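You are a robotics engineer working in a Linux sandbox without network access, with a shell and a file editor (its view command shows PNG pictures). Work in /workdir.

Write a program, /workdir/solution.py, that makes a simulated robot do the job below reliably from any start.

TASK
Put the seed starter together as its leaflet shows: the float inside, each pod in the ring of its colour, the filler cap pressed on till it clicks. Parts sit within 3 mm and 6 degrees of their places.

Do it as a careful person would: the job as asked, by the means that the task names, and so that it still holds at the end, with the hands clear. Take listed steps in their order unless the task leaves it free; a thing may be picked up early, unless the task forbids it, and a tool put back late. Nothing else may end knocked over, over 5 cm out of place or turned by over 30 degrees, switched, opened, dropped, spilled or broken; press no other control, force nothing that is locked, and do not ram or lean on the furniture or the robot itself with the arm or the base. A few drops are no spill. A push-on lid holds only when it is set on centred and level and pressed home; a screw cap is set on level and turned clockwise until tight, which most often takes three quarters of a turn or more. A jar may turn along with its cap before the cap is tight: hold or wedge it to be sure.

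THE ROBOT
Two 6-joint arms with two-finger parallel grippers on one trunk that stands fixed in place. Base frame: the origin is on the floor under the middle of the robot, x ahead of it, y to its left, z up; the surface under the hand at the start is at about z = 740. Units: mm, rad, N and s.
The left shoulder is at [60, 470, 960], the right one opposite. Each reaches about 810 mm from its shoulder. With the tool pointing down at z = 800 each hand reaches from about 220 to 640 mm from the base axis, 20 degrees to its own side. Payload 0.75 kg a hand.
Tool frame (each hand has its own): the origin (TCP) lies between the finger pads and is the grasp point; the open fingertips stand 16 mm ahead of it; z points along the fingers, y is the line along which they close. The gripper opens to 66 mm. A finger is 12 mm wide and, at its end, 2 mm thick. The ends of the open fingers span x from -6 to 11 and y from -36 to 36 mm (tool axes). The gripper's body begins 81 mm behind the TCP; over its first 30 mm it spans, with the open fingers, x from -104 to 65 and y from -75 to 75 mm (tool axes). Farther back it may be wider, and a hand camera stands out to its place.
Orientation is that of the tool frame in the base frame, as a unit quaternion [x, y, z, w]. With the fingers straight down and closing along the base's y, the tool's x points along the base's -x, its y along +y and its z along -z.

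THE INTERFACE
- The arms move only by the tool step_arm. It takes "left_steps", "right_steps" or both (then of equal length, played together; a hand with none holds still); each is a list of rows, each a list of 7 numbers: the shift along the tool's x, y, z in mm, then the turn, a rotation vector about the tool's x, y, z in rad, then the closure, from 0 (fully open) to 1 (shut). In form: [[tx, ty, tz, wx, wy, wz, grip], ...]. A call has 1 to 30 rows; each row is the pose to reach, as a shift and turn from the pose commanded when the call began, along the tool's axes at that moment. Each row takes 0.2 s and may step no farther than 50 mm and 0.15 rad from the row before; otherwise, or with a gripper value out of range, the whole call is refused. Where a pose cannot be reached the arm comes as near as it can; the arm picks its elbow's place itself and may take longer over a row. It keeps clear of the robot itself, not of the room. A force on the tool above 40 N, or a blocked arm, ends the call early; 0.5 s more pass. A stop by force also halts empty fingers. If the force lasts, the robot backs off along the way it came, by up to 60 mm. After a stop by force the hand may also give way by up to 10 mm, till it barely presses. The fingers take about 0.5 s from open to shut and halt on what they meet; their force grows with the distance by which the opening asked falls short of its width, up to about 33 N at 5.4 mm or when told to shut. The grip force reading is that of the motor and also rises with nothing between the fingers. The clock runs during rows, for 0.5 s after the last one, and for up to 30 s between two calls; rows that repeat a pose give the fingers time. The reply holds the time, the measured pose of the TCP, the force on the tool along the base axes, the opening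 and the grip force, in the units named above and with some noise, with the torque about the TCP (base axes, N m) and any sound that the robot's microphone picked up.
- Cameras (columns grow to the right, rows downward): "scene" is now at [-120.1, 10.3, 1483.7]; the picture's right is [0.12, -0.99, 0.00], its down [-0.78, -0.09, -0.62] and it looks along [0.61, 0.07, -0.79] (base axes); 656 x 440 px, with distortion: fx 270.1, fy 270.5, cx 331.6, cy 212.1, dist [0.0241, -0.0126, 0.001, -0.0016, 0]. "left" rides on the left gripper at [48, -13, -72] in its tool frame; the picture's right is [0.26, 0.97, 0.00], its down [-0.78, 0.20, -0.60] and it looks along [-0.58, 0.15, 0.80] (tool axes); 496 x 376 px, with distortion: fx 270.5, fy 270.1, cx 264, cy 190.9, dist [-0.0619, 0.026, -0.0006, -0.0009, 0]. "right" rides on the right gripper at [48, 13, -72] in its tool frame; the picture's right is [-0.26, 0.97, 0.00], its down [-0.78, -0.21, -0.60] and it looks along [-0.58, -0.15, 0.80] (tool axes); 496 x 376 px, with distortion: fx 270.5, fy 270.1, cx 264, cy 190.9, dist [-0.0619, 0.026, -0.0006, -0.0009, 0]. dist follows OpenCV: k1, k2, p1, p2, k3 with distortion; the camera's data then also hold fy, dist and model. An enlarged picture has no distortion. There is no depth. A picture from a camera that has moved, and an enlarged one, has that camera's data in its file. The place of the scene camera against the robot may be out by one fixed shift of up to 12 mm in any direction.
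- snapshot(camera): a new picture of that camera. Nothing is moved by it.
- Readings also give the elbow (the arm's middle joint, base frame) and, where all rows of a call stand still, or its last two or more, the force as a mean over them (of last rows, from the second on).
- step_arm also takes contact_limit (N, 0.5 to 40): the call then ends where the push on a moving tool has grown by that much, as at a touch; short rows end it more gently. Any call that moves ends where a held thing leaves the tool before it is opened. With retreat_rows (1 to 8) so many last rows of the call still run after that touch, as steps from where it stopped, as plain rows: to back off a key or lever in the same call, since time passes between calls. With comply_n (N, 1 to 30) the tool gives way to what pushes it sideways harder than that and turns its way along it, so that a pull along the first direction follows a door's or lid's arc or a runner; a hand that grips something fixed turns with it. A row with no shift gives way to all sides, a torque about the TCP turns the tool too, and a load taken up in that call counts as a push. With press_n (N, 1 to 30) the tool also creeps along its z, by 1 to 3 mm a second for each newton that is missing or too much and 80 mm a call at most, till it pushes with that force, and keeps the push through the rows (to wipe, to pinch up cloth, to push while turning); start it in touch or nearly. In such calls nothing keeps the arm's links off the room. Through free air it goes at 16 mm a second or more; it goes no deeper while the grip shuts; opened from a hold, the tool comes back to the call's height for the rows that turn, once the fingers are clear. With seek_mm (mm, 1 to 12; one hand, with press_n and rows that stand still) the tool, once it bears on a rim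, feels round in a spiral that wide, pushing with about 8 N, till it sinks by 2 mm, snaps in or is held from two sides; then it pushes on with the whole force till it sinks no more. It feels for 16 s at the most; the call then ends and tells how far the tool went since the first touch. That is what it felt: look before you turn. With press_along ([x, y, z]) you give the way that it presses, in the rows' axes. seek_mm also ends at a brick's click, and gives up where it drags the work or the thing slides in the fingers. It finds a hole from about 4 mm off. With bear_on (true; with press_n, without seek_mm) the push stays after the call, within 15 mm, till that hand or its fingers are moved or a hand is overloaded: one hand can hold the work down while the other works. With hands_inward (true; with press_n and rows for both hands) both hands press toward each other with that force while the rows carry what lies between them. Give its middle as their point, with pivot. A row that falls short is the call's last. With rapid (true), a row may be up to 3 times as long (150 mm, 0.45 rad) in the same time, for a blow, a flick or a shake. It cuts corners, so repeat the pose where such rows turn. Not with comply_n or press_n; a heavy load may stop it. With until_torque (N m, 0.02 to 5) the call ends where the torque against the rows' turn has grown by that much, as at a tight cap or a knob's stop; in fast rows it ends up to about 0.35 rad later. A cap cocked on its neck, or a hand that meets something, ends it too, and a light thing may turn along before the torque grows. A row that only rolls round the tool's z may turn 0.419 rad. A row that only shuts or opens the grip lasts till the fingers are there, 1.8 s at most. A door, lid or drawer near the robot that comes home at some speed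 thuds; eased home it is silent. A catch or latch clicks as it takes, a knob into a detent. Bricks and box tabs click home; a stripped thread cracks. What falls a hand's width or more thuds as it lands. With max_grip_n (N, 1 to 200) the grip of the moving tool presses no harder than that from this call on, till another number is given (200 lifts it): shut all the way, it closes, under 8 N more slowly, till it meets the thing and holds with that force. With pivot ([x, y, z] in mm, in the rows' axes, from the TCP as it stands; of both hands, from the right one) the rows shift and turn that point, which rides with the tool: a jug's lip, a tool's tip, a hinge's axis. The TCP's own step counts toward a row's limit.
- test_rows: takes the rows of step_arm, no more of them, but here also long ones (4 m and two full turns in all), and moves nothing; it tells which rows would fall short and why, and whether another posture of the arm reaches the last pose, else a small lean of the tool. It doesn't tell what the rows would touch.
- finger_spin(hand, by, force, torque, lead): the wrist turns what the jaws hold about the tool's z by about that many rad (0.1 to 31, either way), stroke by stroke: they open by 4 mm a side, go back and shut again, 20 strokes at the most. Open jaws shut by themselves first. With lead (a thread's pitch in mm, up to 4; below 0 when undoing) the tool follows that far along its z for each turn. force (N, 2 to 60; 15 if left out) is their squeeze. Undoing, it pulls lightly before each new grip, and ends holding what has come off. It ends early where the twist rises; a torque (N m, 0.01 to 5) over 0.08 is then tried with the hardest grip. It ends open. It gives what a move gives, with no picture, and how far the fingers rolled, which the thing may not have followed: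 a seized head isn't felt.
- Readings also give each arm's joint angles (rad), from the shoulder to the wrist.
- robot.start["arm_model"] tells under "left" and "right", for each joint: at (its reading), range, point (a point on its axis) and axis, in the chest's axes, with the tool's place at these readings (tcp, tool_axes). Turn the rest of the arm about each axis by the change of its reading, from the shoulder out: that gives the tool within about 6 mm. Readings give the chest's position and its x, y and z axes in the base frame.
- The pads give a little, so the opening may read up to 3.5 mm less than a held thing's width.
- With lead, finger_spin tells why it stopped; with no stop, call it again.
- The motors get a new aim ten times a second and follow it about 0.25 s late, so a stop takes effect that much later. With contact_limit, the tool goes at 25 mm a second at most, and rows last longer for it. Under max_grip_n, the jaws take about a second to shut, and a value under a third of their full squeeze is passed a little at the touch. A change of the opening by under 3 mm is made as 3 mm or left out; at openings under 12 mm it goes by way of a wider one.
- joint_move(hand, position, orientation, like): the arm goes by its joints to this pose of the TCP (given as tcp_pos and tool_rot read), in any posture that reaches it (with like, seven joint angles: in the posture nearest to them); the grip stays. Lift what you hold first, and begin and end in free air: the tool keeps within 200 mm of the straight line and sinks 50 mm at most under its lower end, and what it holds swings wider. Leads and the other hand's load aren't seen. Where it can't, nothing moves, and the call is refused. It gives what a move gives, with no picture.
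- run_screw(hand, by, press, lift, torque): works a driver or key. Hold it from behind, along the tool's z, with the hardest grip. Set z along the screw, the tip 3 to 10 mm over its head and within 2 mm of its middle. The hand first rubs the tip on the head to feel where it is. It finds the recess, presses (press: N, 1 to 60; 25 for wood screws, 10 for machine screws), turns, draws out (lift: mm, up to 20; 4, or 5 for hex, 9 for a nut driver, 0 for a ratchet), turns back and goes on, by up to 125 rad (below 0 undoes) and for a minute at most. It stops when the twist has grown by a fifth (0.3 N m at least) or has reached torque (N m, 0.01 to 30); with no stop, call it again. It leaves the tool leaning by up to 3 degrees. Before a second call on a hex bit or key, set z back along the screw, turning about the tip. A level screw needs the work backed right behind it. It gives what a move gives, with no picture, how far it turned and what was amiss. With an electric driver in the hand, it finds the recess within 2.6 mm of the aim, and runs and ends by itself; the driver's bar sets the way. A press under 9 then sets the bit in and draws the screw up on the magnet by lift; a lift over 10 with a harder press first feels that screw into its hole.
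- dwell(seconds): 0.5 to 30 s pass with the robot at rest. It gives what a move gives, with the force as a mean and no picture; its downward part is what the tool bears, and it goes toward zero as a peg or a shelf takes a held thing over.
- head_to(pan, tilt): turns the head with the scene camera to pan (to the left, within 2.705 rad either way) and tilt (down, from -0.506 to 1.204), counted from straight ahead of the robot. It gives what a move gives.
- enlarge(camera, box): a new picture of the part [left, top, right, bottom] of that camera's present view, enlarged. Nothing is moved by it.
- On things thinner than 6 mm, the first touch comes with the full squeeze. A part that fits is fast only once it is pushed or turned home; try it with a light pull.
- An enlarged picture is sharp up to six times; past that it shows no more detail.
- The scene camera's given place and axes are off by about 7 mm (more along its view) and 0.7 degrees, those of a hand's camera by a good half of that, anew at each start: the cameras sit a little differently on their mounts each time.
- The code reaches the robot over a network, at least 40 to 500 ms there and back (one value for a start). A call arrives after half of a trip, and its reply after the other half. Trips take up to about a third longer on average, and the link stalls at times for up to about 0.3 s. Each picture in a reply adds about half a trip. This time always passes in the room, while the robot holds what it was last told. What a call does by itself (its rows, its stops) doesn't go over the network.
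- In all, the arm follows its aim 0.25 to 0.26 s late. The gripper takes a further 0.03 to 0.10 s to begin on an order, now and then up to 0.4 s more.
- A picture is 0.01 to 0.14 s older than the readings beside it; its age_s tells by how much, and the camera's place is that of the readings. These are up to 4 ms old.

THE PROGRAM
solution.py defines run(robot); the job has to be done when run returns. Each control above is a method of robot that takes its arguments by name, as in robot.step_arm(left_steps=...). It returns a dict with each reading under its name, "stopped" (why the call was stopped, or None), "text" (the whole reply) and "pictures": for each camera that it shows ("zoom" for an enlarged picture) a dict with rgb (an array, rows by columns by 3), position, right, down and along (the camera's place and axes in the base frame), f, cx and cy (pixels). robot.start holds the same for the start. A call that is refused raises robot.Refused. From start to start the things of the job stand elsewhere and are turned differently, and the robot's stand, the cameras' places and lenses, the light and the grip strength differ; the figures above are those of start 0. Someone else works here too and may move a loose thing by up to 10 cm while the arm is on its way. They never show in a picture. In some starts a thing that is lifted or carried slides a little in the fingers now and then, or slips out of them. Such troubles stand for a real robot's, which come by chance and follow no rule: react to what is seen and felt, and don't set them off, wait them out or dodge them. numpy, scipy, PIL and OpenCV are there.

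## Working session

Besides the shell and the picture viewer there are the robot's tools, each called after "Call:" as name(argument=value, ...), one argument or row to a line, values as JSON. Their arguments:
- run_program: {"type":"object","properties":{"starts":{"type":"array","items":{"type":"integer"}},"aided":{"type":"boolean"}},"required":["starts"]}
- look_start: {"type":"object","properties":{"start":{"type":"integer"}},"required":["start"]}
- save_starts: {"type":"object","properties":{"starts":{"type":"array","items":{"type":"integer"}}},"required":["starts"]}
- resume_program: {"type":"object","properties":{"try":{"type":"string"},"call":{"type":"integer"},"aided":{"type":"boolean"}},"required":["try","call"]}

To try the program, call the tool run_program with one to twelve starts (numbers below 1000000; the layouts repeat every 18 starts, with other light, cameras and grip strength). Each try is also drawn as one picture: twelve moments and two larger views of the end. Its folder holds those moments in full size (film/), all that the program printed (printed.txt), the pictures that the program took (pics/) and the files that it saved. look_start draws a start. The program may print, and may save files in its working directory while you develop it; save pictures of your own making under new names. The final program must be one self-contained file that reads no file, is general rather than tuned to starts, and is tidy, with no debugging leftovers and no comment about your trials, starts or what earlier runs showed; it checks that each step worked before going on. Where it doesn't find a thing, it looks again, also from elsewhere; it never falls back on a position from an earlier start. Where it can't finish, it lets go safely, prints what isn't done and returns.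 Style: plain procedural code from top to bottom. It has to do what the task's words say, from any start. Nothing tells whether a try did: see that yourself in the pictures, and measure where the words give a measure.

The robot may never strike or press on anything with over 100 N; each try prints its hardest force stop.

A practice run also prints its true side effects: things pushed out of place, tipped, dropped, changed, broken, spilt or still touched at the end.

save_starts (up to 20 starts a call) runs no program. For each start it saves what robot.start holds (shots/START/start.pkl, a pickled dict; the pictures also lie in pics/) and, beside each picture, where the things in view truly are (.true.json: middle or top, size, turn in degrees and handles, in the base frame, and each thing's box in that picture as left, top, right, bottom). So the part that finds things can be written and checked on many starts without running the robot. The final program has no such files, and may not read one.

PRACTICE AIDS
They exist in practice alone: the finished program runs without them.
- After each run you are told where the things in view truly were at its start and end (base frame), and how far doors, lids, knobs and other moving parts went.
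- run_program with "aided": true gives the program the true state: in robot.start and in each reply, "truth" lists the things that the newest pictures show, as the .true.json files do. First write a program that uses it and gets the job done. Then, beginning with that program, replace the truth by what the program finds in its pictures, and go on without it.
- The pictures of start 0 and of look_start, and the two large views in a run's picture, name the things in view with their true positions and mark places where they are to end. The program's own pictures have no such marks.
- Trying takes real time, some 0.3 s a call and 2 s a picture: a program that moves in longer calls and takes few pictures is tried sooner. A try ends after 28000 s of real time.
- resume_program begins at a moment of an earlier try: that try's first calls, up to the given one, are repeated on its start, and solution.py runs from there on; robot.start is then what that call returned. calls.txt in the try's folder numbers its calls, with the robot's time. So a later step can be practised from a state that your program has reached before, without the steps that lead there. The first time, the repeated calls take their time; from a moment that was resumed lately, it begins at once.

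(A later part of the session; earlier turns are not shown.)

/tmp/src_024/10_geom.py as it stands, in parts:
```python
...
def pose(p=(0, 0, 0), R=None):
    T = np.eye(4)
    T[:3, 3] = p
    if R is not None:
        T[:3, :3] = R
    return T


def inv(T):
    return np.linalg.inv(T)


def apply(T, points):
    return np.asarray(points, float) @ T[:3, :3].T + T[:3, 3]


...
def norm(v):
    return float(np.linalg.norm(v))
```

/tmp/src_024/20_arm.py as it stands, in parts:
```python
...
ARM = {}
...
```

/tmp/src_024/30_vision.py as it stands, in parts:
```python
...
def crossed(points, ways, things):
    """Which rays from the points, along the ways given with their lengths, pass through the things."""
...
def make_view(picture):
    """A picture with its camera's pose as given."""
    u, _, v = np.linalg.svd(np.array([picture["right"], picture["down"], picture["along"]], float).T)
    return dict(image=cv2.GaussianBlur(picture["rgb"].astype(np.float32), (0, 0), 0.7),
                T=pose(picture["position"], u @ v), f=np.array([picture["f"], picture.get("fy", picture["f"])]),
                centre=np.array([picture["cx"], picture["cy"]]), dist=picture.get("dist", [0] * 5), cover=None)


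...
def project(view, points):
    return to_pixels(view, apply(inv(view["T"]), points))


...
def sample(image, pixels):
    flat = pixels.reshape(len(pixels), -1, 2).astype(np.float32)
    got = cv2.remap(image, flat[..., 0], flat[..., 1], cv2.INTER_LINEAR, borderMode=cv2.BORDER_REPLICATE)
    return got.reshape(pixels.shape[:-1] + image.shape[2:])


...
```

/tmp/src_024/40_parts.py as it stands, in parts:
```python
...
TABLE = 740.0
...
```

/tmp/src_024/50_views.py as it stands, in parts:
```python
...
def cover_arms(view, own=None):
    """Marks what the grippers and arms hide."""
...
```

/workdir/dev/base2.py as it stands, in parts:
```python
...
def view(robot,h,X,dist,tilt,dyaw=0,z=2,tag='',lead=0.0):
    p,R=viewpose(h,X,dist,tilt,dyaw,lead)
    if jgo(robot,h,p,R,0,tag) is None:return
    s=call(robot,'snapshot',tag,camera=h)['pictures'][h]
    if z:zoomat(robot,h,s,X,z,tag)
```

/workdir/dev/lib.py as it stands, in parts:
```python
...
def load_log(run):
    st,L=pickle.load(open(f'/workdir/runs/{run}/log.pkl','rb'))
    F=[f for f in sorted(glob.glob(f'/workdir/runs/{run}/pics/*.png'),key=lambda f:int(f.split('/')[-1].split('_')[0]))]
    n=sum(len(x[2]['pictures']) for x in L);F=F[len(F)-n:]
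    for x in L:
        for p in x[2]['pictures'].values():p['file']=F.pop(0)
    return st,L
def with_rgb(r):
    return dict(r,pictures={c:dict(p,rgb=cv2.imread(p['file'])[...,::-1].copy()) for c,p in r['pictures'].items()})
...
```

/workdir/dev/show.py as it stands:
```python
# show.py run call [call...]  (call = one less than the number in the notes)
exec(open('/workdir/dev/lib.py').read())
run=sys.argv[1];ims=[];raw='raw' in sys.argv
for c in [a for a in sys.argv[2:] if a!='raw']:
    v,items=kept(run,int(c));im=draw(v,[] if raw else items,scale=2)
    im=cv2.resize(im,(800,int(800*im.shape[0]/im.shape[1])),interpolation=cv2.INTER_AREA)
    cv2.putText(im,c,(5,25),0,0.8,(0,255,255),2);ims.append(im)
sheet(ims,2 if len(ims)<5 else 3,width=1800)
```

```bash
cd /workdir; awk -F'[][ ]' '$2>=592 && $2<=760' runs/024_start53/notes.txt | cut -c1-300 | head -120
```

```text
[592 922s] state 592
[592 922s] ===== post
[592 922s] plan post [669.3 -414.6 745.9] [423.5 24.6 779.4] 5.44 right 0 40.00
[592 922s] travel right [626.0 -415.9 948.3] height 948.30 spare 0 (191 29)
[594 930s] locate 1 [2.3 0.6] [-2.7 0.8 1.5 -0.1 -0.4 0.4] 0.97 179
[594 930s] look_at post [0.8 -0.1 0.0 -0.0 -0.2 0.1] [-0.3 0.1 0.0 0.0 0.1 -0.8] ((0.95 172) (0.00 0))
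[596 932s] locate 1 [2.1 0.6] [-0.3 0.9 -0.5 0.2 0.1 0.6] 0.98 205
[596 932s] look_at post [0.8 -0.8 0.1 -0.1 -0.2 0.1] [-1.5 -0.4 0.0 -0.0 0.1 -1.7] ((0.93 189) (1.00 4))
[596 932s]   settle [0.8 -0.9 2.8 0.1 -0.1 -2.5]
[597 934s]   settle [-2.3 0.8 -0.8 -0.7 0.5 -0.8]
[599 936s] locate 1 [1.9 0.6] [-2.1 0.8 0.7 0.2 1.0 1.0] 0.97 224
[599 936s] look_at post [0.1 -0.9 0.2 -0.1 -0.0 0.1] [-1.2 -0.6 -0.1 -0.1 0.0 -1.9] ((0.99 205) (0.32 1))
[599 936s]   settle [0.2 -1.0 -0.0 -0.1 -1.0 -3.1]
[600 938s]   settle [-1.0 0.7 -1.0 -1.1 -0.5 -1.1]
[601 939s] shut post 21.10 33.20
[603 942s] travel left [389.8 193.6 888.8] height 888.81 spare 0 (264 42)
[604 946s] travel right [420.8 24.4 999.0] height 992.30 spare -0.61 (9 20)
[606 951s] assembly [-0.2 0.0 0.0 0.0 0.0 0.0] 0.76 0.77 1.01 False
[607 951s] locate 8 [2.2 0.6] [-1.0 -0.6 0.1 -0.6 -0.0 0.4] 1.00 32
[608 951s] locate 1 [2.6 0.7] [0.7 1.5 -0.5 -0.2 -0.2 -0.2] 0.78 529
[608 951s]   slides (82 51 49 55 55 51 58 29 43 58 54 45 43 56 52)
[608 951s] observe [-0.9 0.4 0.5 0.1 0.2 0.3] [0.8 -0.0 -0.0 0.0 -0.2 0.5] [-0.0 0.0 0.0 0.0 -0.0 0.0] ((0.62 122) (0.95 54) (0.76 67) (0.00 0) (0.77 1449) (0.77 414))
[609 957s]   settle [-8.0 -2.8 -16.6 -1.2 1.4 -0.3]
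[610 958s]   settle [-9.3 -2.5 -16.3 -1.4 1.4 0.6]
[610 958s] SETBACK the right hand is held up by something
[611 960s] travel left [476.9 479.1 1045.6] height 890.64 spare 0 (42 264)
[612 965s] travel right [487.0 -460.8 1046.8] height 1038.67 spare 0 (49 168)
[619 969s] state 619
[619 969s] ===== post
[619 969s] travel left [389.7 193.6 888.8] height 888.83 spare 0 (264 40)
[620 978s] travel right [420.7 24.9 999.8] height 999.82 spare 0 (169 20)
[622 983s] assembly [0.0 0.1 0.0 0.0 0.0 0.0] 0.76 0.76 1.00 False
[623 983s] locate 8 [1.2 0.4] [0.6 -0.3 -2.3 -0.3 -0.6 -0.0] 0.97 32
[624 983s] locate 1 [0.9 0.3] [0.6 1.2 -0.4 -0.2 -0.1 -0.2] 0.78 533
[624 983s]   slides (87 66 60 51 49 50 48 45 43 54 54 52 45 34 58 49)
[624 983s] observe [-1.0 0.8 -1.2 0.0 -0.0 0.0] [-0.7 0.3 0.2 0.2 0.4 -0.1] [-0.0 0.0 -0.0 0.0 0.0 0.0] ((0.63 119) (0.91 62) (0.82 71) (0.00 0) (0.76 1429) (0.79 424))
[625 989s]   settle [-5.7 -3.4 -14.9 -1.2 0.9 -0.2]
[626 990s]   settle [-6.5 -3.8 -14.3 -0.6 1.1 -1.7]
[626 990s] SETBACK the right hand is held up by something
[627 992s] travel left [477.2 479.0 1045.2] height 890.83 spare 0 (41 263)
[628 996s] travel right [486.3 -460.3 1045.0] height 1038.66 spare 0 (47 169)
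[635 1001s] state 635
[635 1001s] ===== post
[635 1001s] travel left [389.7 193.6 888.8] height 888.82 spare 0 (265 40)
[636 1010s] travel right [418.9 25.3 999.1] height 999.09 spare 0 (171 20)
[638 1014s] assembly [0.0 0.0 -0.0 0.0 0.0 0.0] 0.76 0.76 1.00 False
[639 1014s] locate 8 [1.4 0.5] [0.6 -0.3 -2.4 -0.2 -0.5 -0.1] 1.00 32
[640 1014s] locate 1 [0.9 0.3] [0.7 0.7 -0.1 -0.2 0.0 -0.1] 0.78 527
[640 1014s]   slides (73 54 48 52 40 42 65 58 50 56 50 49 54 46 45 49 53)
[640 1014s] observe [-1.1 0.9 0.5 0.1 0.1 0.0] [-2.1 0.4 -0.2 0.2 0.9 -0.4] [0.0 0.0 -0.0 0.0 0.0 0.0] ((0.57 107) (0.90 52) (0.78 68) (0.00 0) (0.76 1440) (0.79 418))
[641 1020s]   settle [-2.2 -3.9 -16.4 -1.0 0.9 -0.3]
[642 1021s]   settle [-8.4 -4.8 -16.1 -1.1 2.0 -0.5]
[643 1022s]   settle [-10.0 -2.0 -15.7 -1.2 1.8 0.6]
[643 1022s] SETBACK the right hand is held up by something
[644 1024s] travel left [477.5 478.6 1045.3] height 890.08 spare 0 (41 264)
[645 1029s] travel right [486.4 -460.3 1046.8] height 1037.63 spare 0 (48 174)
[652 1033s] state 652
[652 1033s] ===== post
[652 1033s] travel left [389.7 193.6 888.8] height 888.77 spare 0 (265 40)
[653 1042s] travel right [418.7 25.3 999.3] height 999.27 spare 0 (175 20)
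[655 1047s] assembly [-0.0 0.0 0.0 0.0 0.0 -0.0] 0.77 0.77 1.00 False
[656 1047s] locate 8 [1.3 0.4] [0.7 0.3 0.5 0.2 -0.4 -0.0] 1.00 31
[657 1047s] locate 3 [0.9 0.3] [0.6 -0.2 -1.1 -0.3 0.0 -0.1] 0.76 522
[657 1047s]   slides (71 53 54 44 43 43 55 46 50 55 51 44 45 42 37 52 44)
[657 1047s] observe [-1.6 2.1 0.2 0.1 0.0 0.0] [-0.4 0.1 -0.0 -0.0 -0.0 -0.4] [0.0 0.0 -0.1 -0.0 0.0 -0.0] ((0.57 104) (0.94 55) (0.85 73) (0.00 0) (0.78 1449) (0.80 428))
[658 1053s]   settle [-2.1 -5.7 -15.7 -1.3 0.9 -0.3]
[659 1054s]   settle [-5.9 -3.5 -15.4 -1.3 1.9 0.8]
[660 1056s]   settle [-6.7 -2.9 -15.1 -0.5 1.9 -0.0]
[660 1056s] SETBACK the right hand is held up by something
[661 1058s] travel left [477.8 478.5 1044.8] height 888.58 spare 0 (40 263)
[662 1062s] travel right [485.8 -459.1 1046.5] height 1032.54 spare 0 (46 181)
[669 1067s] state 669
[669 1067s] ===== post
[669 1067s] travel left [389.7 193.6 888.7] height 888.72 spare 0 (263 40)
[670 1076s] travel right [417.8 25.3 998.0] height 998.00 spare 0 (180 20)
[672 1080s] assembly [-0.0 0.0 0.0 0.0 0.0 0.0] 0.75 0.76 1.01 False
[673 1080s] locate 1 [1.7 0.5] [0.2 0.0 0.5 0.1 -0.2 0.1] 1.00 28
[674 1080s] locate 1 [0.9 0.3] [0.5 0.7 -0.1 -0.1 0.2 -0.1] 0.77 527
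[674 1080s]   slides (86 57 56 44 50 44 41 51 58 49 56 54 56)
[674 1080s] observe [-2.2 2.0 0.1 0.4 0.6 0.2] [-1.5 0.2 0.1 0.0 0.5 -0.3] [-0.0 0.0 0.0 0.0 -0.0 0.0] ((0.63 113) (0.86 32) (0.79 71) (0.00 0) (0.76 1409) (0.78 422))
[675 1086s]   settle [-6.7 -5.5 -15.5 -1.3 1.6 -0.5]
[676 1087s]   settle [-6.9 -3.7 -14.9 -1.5 1.5 0.4]
[676 1087s] SETBACK the right hand is held up by something
[677 1089s] travel left [477.7 478.7 1045.3] height 889.96 spare 0 (40 264)
[678 1094s] travel right [486.9 -460.3 1046.4] height 1032.87 spare 0 (45 184)
[685 1098s] state 685
[685 1098s] ===== post
[685 1098s] travel right [534.7 -279.5 927.2] height 927.16 spare 0 (185 30)
[687 1108s] locate 1 [2.3 0.6] [-1.0 0.6 1.5 0.2 -0.1 0.1] 1.00 17
[687 1108s]   slides (65 41 49 37 32 46 47 46 40 46 49 49 37 47)
[688 1110s]   settle [-5.8 -3.1 -15.2 -1.0 1.8 -0.1]
[689 1111s]   settle [-1.5 -3.5 -15.0 0.4 1.7 0.9]
[690 1112s]   settle [0.9 -3.3 -2.8 -0.6 0.7 2.9]
[691 1114s]   settle [-1.1 -0.1 -2.1 0.1 0.2 2.3]
[694 1119s] travel right [487.3 -461.0 1046.3] height 992.76 spare 0 (33 178)
[701 1124s] lost post 0.21
[701 1124s] fallen? ([674.8 -202.7 778.2] 0.71 89 0.85)
[701 1124s] found post [674.8 -202.7 778.2] [-0.8 -0.6 0.0] -51.53 0.71 89 0.31 True
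[701 1124s] state 701
[701 1124s] ===== post
[702 1124s] attitude post [675.1 -202.7 778.1] [-0.8 -0.7 0.0] 0.73 258
[702 1124s] plan post [675.1 -202.7 778.1] [423.4 24.6 779.4] 4.00 right 5 55.00
[702 1124s] travel right [552.6 -311.9 835.2] height 835.24 spare 0 (262 32)
[704 1148s] locate 1 [2.3 0.6] [-3.6 -1.0 5.1 -0.7 -1.4 -0.5] 0.87 190
[704 1148s] attitude post [676.3 -203.0 780.5] [-0.8 -0.6 -0.0] 0.79 162
[704 1148s] look_at post [0.7 1.0 -1.8 -0.1 0.4 0.3] [2.4 0.5 4.4 1.0 -0.5 -0.2] ((0.81 130) (0.95 56))
[706 1150s] locate 1 [2.3 0.6] [0.6 -1.1 4.3 -1.2 -0.6 0.1] 0.79 206
[706 1150s] attitude post [674.3 -205.2 784.4] [-0.8 -0.6 -0.0] 0.79 205
[706 1150s] look_at post [0.0 0.5 -0.9 -0.0 0.4 0.1] [-2.7 -2.5 2.5 1.5 0.3 -0.0] ((0.80 164) (0.95 52))
[706 1150s]   settle [-3.7 -3.9 -4.0 2.9 0.8 -0.6]
[707 1152s]   settle [-2.1 0.4 -1.7 1.1 -0.6 -0.1]
[709 1154s] locate 1 [2.0 0.6] [0.5 -2.9 -0.2 -2.6 -2.4 0.1] 0.90 231
[709 1154s] attitude post [673.8 -205.2 784.3] [-0.8 -0.7 -0.0] 0.87 210
[709 1154s] look_at post [-0.3 0.7 0.5 0.1 -0.0 0.2] [-0.2 -0.8 -2.8 -10.7 -7.1 0.4] ((0.88 182) (0.88 42))
[709 1154s]   settle [0.1 -0.2 -0.9 -7.8 -4.3 -0.3]
[710 1156s]   settle [1.2 -1.8 -0.6 -0.9 -0.2 -0.9]
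[711 1158s]   settle [2.7 1.0 1.7 -0.4 -0.6 -0.2]
[712 1159s]   settle [-0.8 1.3 -0.4 -0.3 0.4 -0.1]
[713 1160s]   settle [0.3 1.1 0.3 -0.6 0.2 -0.1]
[714 1162s] shut post 15.10 32.80
```

```bash
cd /workdir; python3 dev/show.py 024_start53 601 605 606 607
```

```text
(no output)
```

View /workdir/pics/a.png

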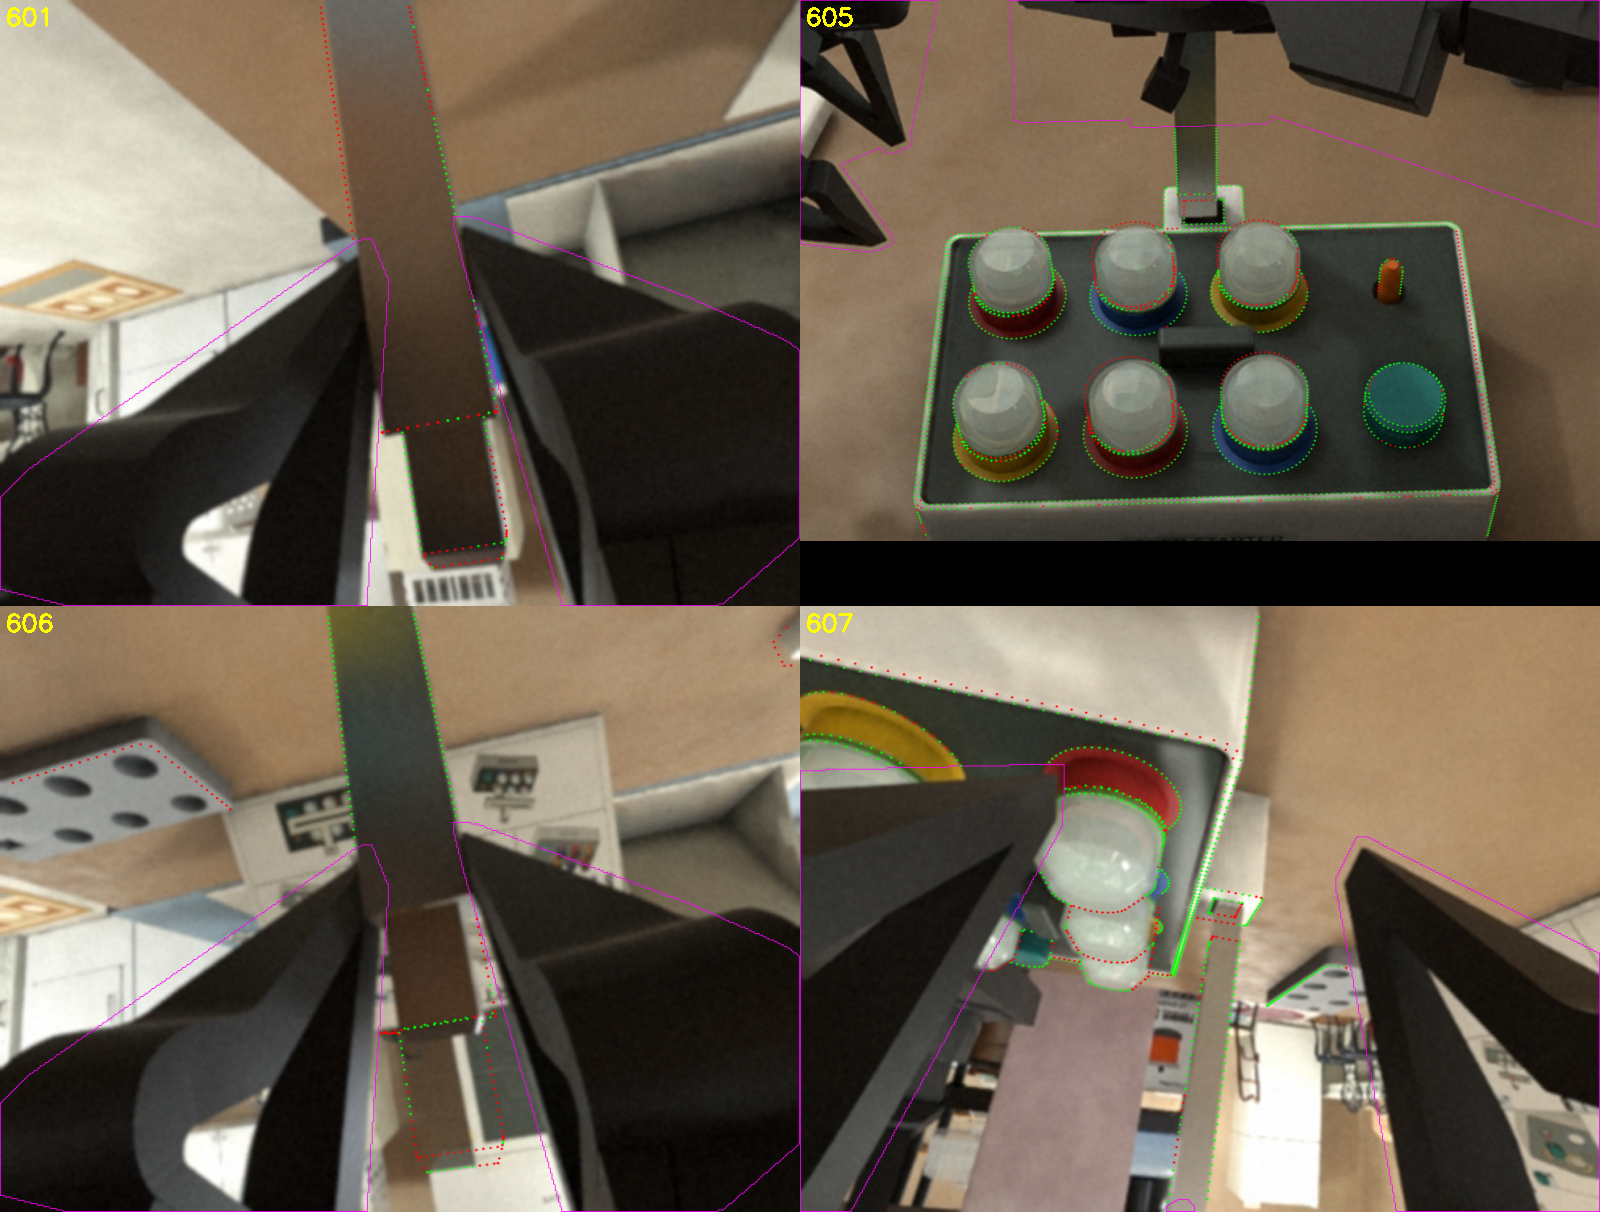

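```bash
cd /workdir; python3 - <<'E'
import pickle
st,L=pickle.load(open('runs/024_start27/log.pkl','rb'))
for h in ('left','right'):print([ (j['range']) for j in st['arm_model'][h]['joints']] if 'joints' in st['arm_model'][h] else st['arm_model'][h])
E
python3 dev/show.py 024_start27 407 568 570 584
```

```text
{'at': [1.07093, 0.38502, 0.0, 1.04214, 0.00035, 1.73294, 1.06587], 'range': [[-3.05433, 3.05433], [-1.81514, 1.22173], [0.0, 0.0], [0.03491, 3.10669], [-3.05433, 3.05433], [-1.8326, 2.19911], [-3.05433, 3.05433]], 'point': [[60.0, 470.0, -48.0], [60.0, 470.0, 0.0], [60.0, 470.0, 0.0], [140.5, 322.7, 255.7], [235.3, 149.0, 284.3], [282.8, 62.1, 298.6], [281.8, 63.8, 193.9]], 'axis': [[0.0, 0.0, -1.0], [0.8776, 0.4794, 0.0], [0.0, 0.0, 0.0], [0.8776, 0.4794, 0.0], [-0.4744, 0.8686, -0.1432], [0.8776, 0.4793, -0.0003], [0.0091, -0.016, 0.9998]], 'slides': [False, False, False, False, False, False, False], 'tcp': [281.0, 65.3, 98.9], 'tool_axes': [[-1.0, 0.0041, 0.0083], [0.0043, 0.9999, 0.016], [-0.0083, 0.016, -0.9998]]}
{'at': [0.88279, 0.16511, 0.0, 1.25192, 0.00384, 1.74027, 0.88209], 'range': [[-3.05433, 3.05433], [-1.81514, 1.22173], [0.0, 0.0], [0.03491, 3.10669], [-3.05433, 3.05433], [-1.8326, 2.19911], [-3.05433, 3.05433]], 'point': [[60.0, -470.0, -48.1], [60.0, -470.0, 0.0], [60.0, -470.0, 0.0], [128.6, -386.5, 286.1], [254.1, -233.9, 316.8], [316.9, -157.5, 332.1], [315.5, -158.5, 227.4]], 'axis': [[0.0, 0.0, 1.0], [-0.7725, 0.635, 0.0], [0.0, 0.0, 0.0], [-0.7725, 0.635, 0.0], [0.6275, 0.7634, 0.1532], [-0.7729, 0.6346, 0.0038], [-0.0128, -0.0096, -0.9999]], 'slides': [False, False, False, False, False, False, False], 'tcp': [314.4, -159.4, 132.4], 'tool_axes': [[-0.9999, -0.0004, 0.012], [-0.0005, 1.0, -0.0096], [-0.012, -0.0096, -0.9999]]}
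```

View /workdir/pics/a.png

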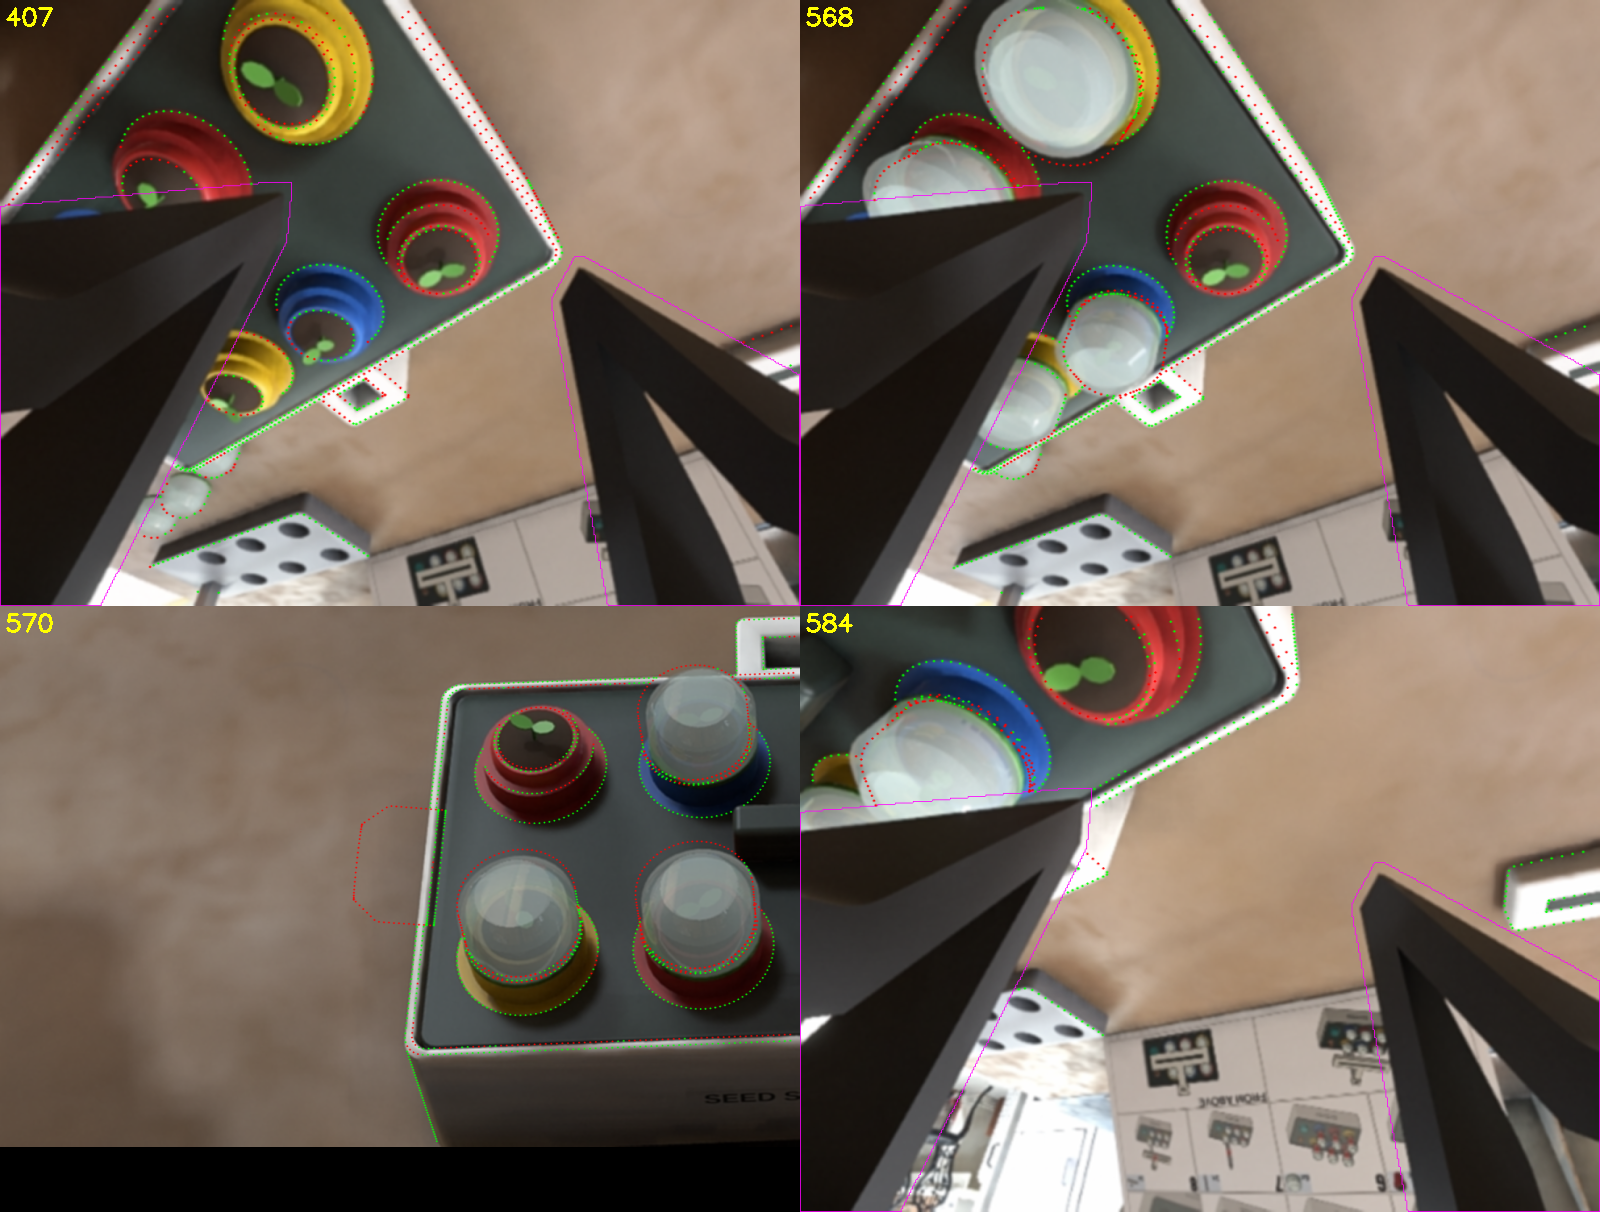

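```bash
cd /workdir; cat > /tmp/t9.py <<'E'
exec(open('/workdir/dev/lib.py').read())
def note(*a):pass
INNER=np.array([(r*np.cos(a),r*np.sin(a),z) for r,z in ((12,10),(11,20),(5,16)) for a in np.arange(0,6.2,0.78)])
def feat(view,T,others):
    P=apply(T,INNER);px=project(view,P);h,w=view['image'].shape[:2]
    ok=np.all((px>2)&(px<(w-3,h-3)),1)&(apply(inv(view['T']),P)[:,2]>20)
    ok[ok]=view['cover'][px[ok,1].astype(int),px[ok,0].astype(int)]==0
    ok[ok]=~crossed(P[ok],view['T'][:3,3]-P[ok],others)
    if ok.sum()<12:return None
    rgb=sample(view['image'],px[ok][:,None])[:,0]
    m=rgb.max(1)+15
    ref=np.median(view['image'][::8,::8].mean(-1)[view['cover'][::8,::8]==0])
    return np.r_[np.median((rgb[:,1]-rgb[:,0])/m),np.median(np.ptp(rgb,axis=1)/m),np.median(rgb.mean(1))/ref,np.percentile(np.ptp(rgb,axis=1)/m,75),np.percentile(rgb.mean(1),25)/ref]
out={}
for run in sys.argv[2:]:
    st,L=load_log(run);V=pickle.load(open(f'/workdir/runs/{run}/views.pkl','rb'))
    calls=[c for c in V if isinstance(c,int)]
    for c in calls[::5]:
        k=V[c];v=make_view(list(with_rgb(L[c][2])['pictures'].values())[0]);v['T']=k['T']
        ARM.update({h:{**dict(errors=np.zeros(18),base=pose(),tip=pose(),how=dict(width=a.get('width'))),**a} for h,a in k['arm'].items()});cover_arms(v,k['hand'])
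        th=k['things'];cam='hand' if k['hand'] else 'scene'
        domes=[t[2] for t in th if t[0]=='dome']
        def add(name,T,skip):
            f=feat(v,T,[(t[3],t[2]) for t in th if not any(t is s for s in skip)])
            if f is not None:out.setdefault((cam,name),[]).append((f,run,c))
        for t in th:
            if t[0]=='dome':add('dome seated' if 830<t[2][2,3]<840 else 'dome table' if t[2][2,3]<745 else 'dome held',t[2],[t]+[p for p in th if p[0]=='pod' and norm(p[2][:2,3]-t[2][:2,3])<8])
            if t[0]=='pod' and 773<t[2][2,3]<781:
                T=t[2]@pose((0,0,59))
                if all(norm(D[:3,3]-T[:3,3])>70 or norm(D[:3,3]-T[:3,3])>50 and abs(D[2,3]-T[2,3])<3 for D in domes):add('bare pod',T,[t])
            if t[0]=='deck' and t[2][2,3]>800:add('deck',t[2]@pose((0,-75,-5)),[t])
        for xy in ((480,100),(330,-200),(330,250),(560,-60)):
            T=pose((*xy,TABLE))
            if all(norm(t[2][:2,3]-xy)>(170 if t[0] in('tank','deck','lamp','tray') else 60) for t in th):add('table',T,[])
pickle.dump(out,open(sys.argv[1],'wb'))
E
R=($(ls -d runs/024_* runs/022_* runs/021_*| xargs -n1 basename | grep -v -e 024_start27 -e 022_start42)); (python3 /tmp/t9.py /tmp/m1.pkl ${R[@]:0:14} & python3 /tmp/t9.py /tmp/m2.pkl ${R[@]:14}; wait) 2>&1 | tail; python3 - <<'E'
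import pickle,numpy as np
np.set_printoptions(suppress=True,precision=2,linewidth=200)
a,b=[pickle.load(open(f'/tmp/m{i}.pkl','rb')) for i in (1,2)]
for k in sorted(a):
    F=np.array([x[0] for x in a[k]+b.get(k,[])]);print(k,len(F))
    for i,n in enumerate(['g-r','sat','bright','sat75','bright25']):print('    ',n,np.percentile(F[:,i],[0.5,3,25,50,75,97,99.5]))
E
```

```text
('hand', 'bare pod') 341
     g-r [-0.21 -0.18 -0.11 -0.05  0.    0.11  0.18]
     sat [0.05 0.1  0.18 0.24 0.31 0.42 0.45]
     bright [0.32 0.48 0.7  1.06 1.35 1.94 2.41]
     sat75 [0.06 0.13 0.24 0.3  0.38 0.49 0.55]
     bright25 [0.2  0.34 0.53 0.71 1.01 1.5  1.86]
('hand', 'deck') 151
     g-r [-0.2  -0.13  0.03  0.07  0.1   0.13  0.16]
     sat [0.05 0.06 0.09 0.11 0.12 0.27 0.44]
     bright [0.36 0.4  0.56 0.72 0.92 1.15 1.37]
     sat75 [0.06 0.08 0.1  0.11 0.13 0.43 0.54]
     bright25 [0.2  0.29 0.48 0.67 0.86 1.06 1.3 ]
('hand', 'dome held') 62
     g-r [-0.01  0.    0.04  0.06  0.09  0.19  0.19]
     sat [0.07 0.07 0.08 0.1  0.11 0.21 0.21]
     bright [1.09 1.14 1.3  1.58 1.76 2.13 2.39]
     sat75 [0.07 0.08 0.09 0.1  0.12 0.21 0.22]
     bright25 [1.07 1.12 1.26 1.41 1.59 1.84 2.04]
('hand', 'dome seated') 370
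     g-r [-0.01  0.02  0.04  0.06  0.08  0.12  0.2 ]
     sat [0.06 0.06 0.08 0.08 0.1  0.17 0.21]
     bright [1.06 1.12 1.26 1.36 1.52 2.28 2.73]
     sat75 [0.06 0.07 0.09 0.09 0.11 0.17 0.22]
     bright25 [0.99 1.05 1.19 1.3  1.42 2.15 2.55]
('hand', 'dome table') 573
     g-r [-0.02  0.01  0.04  0.05  0.08  0.13  0.19]
     sat [0.05 0.06 0.08 0.08 0.1  0.15 0.2 ]
     bright [1.1  1.26 1.45 1.61 1.9  2.79 3.27]
     sat75 [0.06 0.07 0.08 0.09 0.11 0.18 0.22]
     bright25 [1.03 1.18 1.37 1.52 1.82 2.66 3.1 ]
('hand', 'table') 430
     g-r [-0.21 -0.2  -0.16 -0.14 -0.11 -0.04  0.01]
     sat [0.1  0.14 0.25 0.3  0.34 0.4  0.42]
     bright [0.58 0.95 1.04 1.15 1.38 2.05 2.45]
     sat75 [0.11 0.14 0.26 0.31 0.35 0.4  0.42]
     bright25 [0.53 0.94 1.03 1.13 1.37 2.04 2.31]
('scene', 'bare pod') 347
     g-r [-0.18 -0.17 -0.14 -0.12 -0.1  -0.05 -0.  ]
     sat [0.21 0.23 0.26 0.28 0.31 0.35 0.36]
     bright [0.27 0.32 0.56 0.64 0.69 0.79 0.87]
     sat75 [0.26 0.29 0.34 0.38 0.41 0.45 0.47]
     bright25 [0.23 0.25 0.46 0.54 0.6  0.67 0.74]
('scene', 'deck') 221
     g-r [-0.03 -0.01  0.05  0.07  0.08  0.11  0.11]
     sat [0.07 0.07 0.08 0.09 0.1  0.16 0.19]
     bright [0.34 0.38 0.51 0.6  0.75 0.87 0.99]
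     sat75 [0.07 0.07 0.09 0.1  0.11 0.18 0.2 ]
     bright25 [0.33 0.34 0.46 0.56 0.73 0.85 0.98]
('scene', 'dome seated') 564
     g-r [-0.03 -0.    0.02  0.04  0.06  0.09  0.09]
     sat [0.05 0.06 0.07 0.09 0.1  0.13 0.15]
     bright [1.2  1.46 1.61 1.71 1.84 2.08 2.18]
     sat75 [0.06 0.07 0.08 0.1  0.11 0.14 0.18]
     bright25 [1.01 1.18 1.31 1.39 1.49 1.77 1.89]
('scene', 'dome table') 303
     g-r [-0.02 -0.02  0.02  0.03  0.05  0.08  0.08]
     sat [0.05 0.06 0.07 0.08 0.09 0.11 0.14]
     bright [1.26 1.31 1.46 1.72 1.9  2.16 2.43]
     sat75 [0.06 0.07 0.08 0.1  0.11 0.14 0.15]
     bright25 [1.08 1.13 1.29 1.48 1.68 1.86 2.11]
('scene', 'table') 538
     g-r [-0.21 -0.19 -0.16 -0.13 -0.11 -0.07 -0.07]
     sat [0.17 0.18 0.24 0.29 0.32 0.38 0.4 ]
     bright [0.91 0.97 1.25 1.52 1.79 2.16 2.28]
     sat75 [0.18 0.19 0.25 0.29 0.33 0.38 0.41]
     bright25 [0.88 0.96 1.24 1.5  1.75 2.14 2.26]
```

```bash
cd /workdir; grep -E 'plan|SETB|!!|found|lost|turned|shut' runs/024_start53/notes.txt | awk -F'[][ ]' '$2>=700' | cut -c1-200 | head -70; python3 - <<'E'
exec(open('/workdir/dev/lib.py').read())
st,L=load_log('024_start53')
for c in (899,903,1050,1063,1065):
    r=L[c][2];print(c,r['right_tcp_pos'],r['right_elbow'],r['right_joint angles'],[x for x in r['text'].split('\n') if 'leant' in x])
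E
python3 dev/show.py 024_start53 900 1061 1064 1140 raw
```

```text
[701 1124s] lost post 0.21
[701 1124s] found post [674.8 -202.7 778.2] [-0.8 -0.6 0.0] -51.53 0.71 89 0.31 True
[702 1124s] plan post [675.1 -202.7 778.1] [423.4 24.6 779.4] 4.00 right 5 55.00
[714 1162s] shut post 15.10 32.80
[745 1216s] SETBACK the post does not go home
[788 1288s] SETBACK the post does not go home
[804 1323s] SETBACK the right hand is held up by something
[865 1413s] SETBACK the post cannot be lined up with its seat
[883 1464s] turned anew -2.05
[900 1498s] !! step_arm None (the right forearm leant on something, up to 5 N)
[904 1506s] !! step_arm None (the right forearm leant on something, up to 8 N)
[907 1506s] SETBACK the post does not go home
[908 1511s] !! step_arm None (the right forearm leant on something, up to 6 N)
[918 1532s] lost from its seat dome 0.37
[918 1532s] found dome [354.1 59.2 838.8] [0.1 -0.0 1.0] -2.67 0.93 45 0.32 True
[931 1558s] lost post 0.36
[931 1558s] found post [613.9 -163.0 750.6] [-1.0 -0.0 0.0] -89.43 0.92 128 0.65 True
[932 1558s] plan dome [356.4 59.4 836.9] [360.1 60.8 836.4] 9.13 left 0 10.00
[944 1602s] shut dome 41.00 9.00
[974 1637s] plan post [617.1 -164.4 747.7] [449.0 -258.5 751.0] 4.00 right 5 90.00
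[974 1637s] plan post [449.0 -258.5 751.0] [420.2 22.7 779.6] 5.37 right 5 50.00
[986 1665s] shut post 15.10 33.10
[988 1668s] !! step_arm stopped in row 4 (right hand): the held thing left the tool; the commanded pose is now the measured one (stopped in row 4 (right hand): the held thing left the tool; the comman
[988 1668s] SETBACK the right arm was stopped: stopped in row 4 (right hand): the held thing left the tool; the commanded pose is now the measured one
[1001 1701s] found post [530.6 -185.1 751.8] [0.2 -1.0 0.0] 3.63 0.74 78 0.53 True
[1002 1701s] plan post [530.6 -185.1 751.8] [449.0 -258.5 751.0] 4.73 right 6 85.00
[1002 1701s] plan post [449.0 -258.5 751.0] [420.2 22.7 779.6] 5.36 right 5 50.00
[1004 1718s] SETBACK the post is not where it was
[1020 1782s] found post [606.5 -158.3 754.1] [-0.9 -0.0 -0.4] -81.07 0.86 75 0.61 True
[1021 1782s] SETBACK no post can be taken to its place
[1030 1820s] found post [622.8 -152.9 741.7] [-1.0 0.0 -0.1] -110.68 0.80 89 0.57 True
[1031 1820s] SETBACK no post can be taken to its place
[1049 1910s] found post [406.5 -604.7 750.9] [0.2 -1.0 -0.0] 9.41 0.76 24 0.49 True
[1050 1910s] plan post [406.5 -604.7 750.9] [420.2 22.8 779.6] 3.46 right 5 55.00
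[1051 1925s] !! step_arm stopped in row 17 (right hand): the force on the tool passed its limit at 40 N (the readings are from after the stop); the commanded pose is now the measured one (the right fo
[1051 1925s] SETBACK the right arm was stopped: stopped in row 17 (right hand): the force on the tool passed its limit at 40 N (the readings are from after the stop); the commanded pose is now the mea
[1059 1930s] lost post 0.06
[1062 1951s] found post [410.9 -605.2 751.4] [0.2 -1.0 0.1] -101.31 0.77 23 0.49 True
[1063 1951s] plan post [410.9 -605.2 751.4] [420.2 22.8 779.6] 4.17 right 1 60.00
[1064 1966s] !! step_arm None (the right forearm leant on something, up to 14 N)
[1065 1966s] SETBACK the post is not where it was
[1066 1972s] !! step_arm None (the right forearm leant on something, up to 11 N)
[1078 2008s] found post [622.8 -152.5 741.9] [-1.0 0.0 -0.2] -112.61 0.82 91 0.60 True
[1079 2008s] SETBACK no post can be taken to its place
[1091 2064s] found post [606.7 -162.6 753.8] [-0.9 -0.0 -0.4] -79.71 0.85 83 0.61 True
[1092 2064s] SETBACK no post can be taken to its place
[1101 2107s] found post [422.2 -169.3 756.8] [1.0 0.0 -0.0] 89.00 0.83 50 0.59 True
[1102 2107s] plan post [419.3 -169.7 756.2] [449.0 -258.5 751.0] 4.97 right 5 100.00
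[1102 2107s] plan post [449.0 -258.5 751.0] [420.2 22.7 779.6] 5.36 right 5 50.00
[1116 2141s] shut post 15.10 32.40
[1131 2162s] lost post 0.38
[1131 2162s] found post [462.2 -442.2 748.4] [-0.1 1.0 0.1] 175.03 0.72 99 0.40 True
[1132 2162s] plan post [461.8 -442.5 749.4] [420.2 22.7 779.6] 0.83 right 4 45.00
[1134 2184s] SETBACK the post has to be taken in another way
[1141 2189s] lost post 0.39
[1144 2210s] found post [475.5 -448.1 748.8] [-0.1 1.0 0.0] -176.97 0.97 109 0.73 True
[1145 2210s] plan post [476.1 -448.6 750.0] [420.1 22.9 779.6] 5.38 right 5 50.00
[1154 2235s] shut post 15.10 33.10
[1198 2298s] plan lamp [573.3 402.8 738.4] [316.7 23.9 959.8] 6.38 left 0 25.00
[1213 2322s] shut lamp 27.30 33.60
899 [405.4, 17.1, 927.1] [279.8, -266.9, 1020.8] [0.745, 1.173, 0.0, 1.246, 2.457, 1.778, -2.562] ['the right forearm leant on something, up to 5 N']
903 [409.1, 12.4, 926.8] [277.9, -265.1, 1020.9] [0.756, 1.175, 0.0, 1.272, 2.527, 1.801, -2.588] ['the right forearm leant on something, up to 8 N']
1050 [459.7, -706.0, 863.4] [261.9, -619.0, 1134.9] [-0.637, 0.766, 0.0, 1.119, 0.246, 1.649, 0.431] ['the right forearm leant on something, up to 8 N']
1063 [449.7, -740.9, 826.0] [288.9, -636.1, 1077.0] [-0.628, 0.983, 0.0, 0.848, 0.052, 1.826, 0.902] ['the right forearm leant on something, up to 14 N']
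1065 [469.3, -470.1, 1043.9] [151.0, -470.0, 1252.0] [0.0, 0.106, 0.0, 1.496, -0.002, 1.447, 0.0] ['the right forearm leant on something, up to 11 N']Traceback (most recent call last):
  File "/workdir/dev/show.py", line 5, in <module>
    v,items=kept(run,int(c));im=draw(v,[] if raw else items,scale=2)
            ~~~~^^^^^^^^^^^^
  File "<string>", line 89, in kept
IndexError: list index out of range
```

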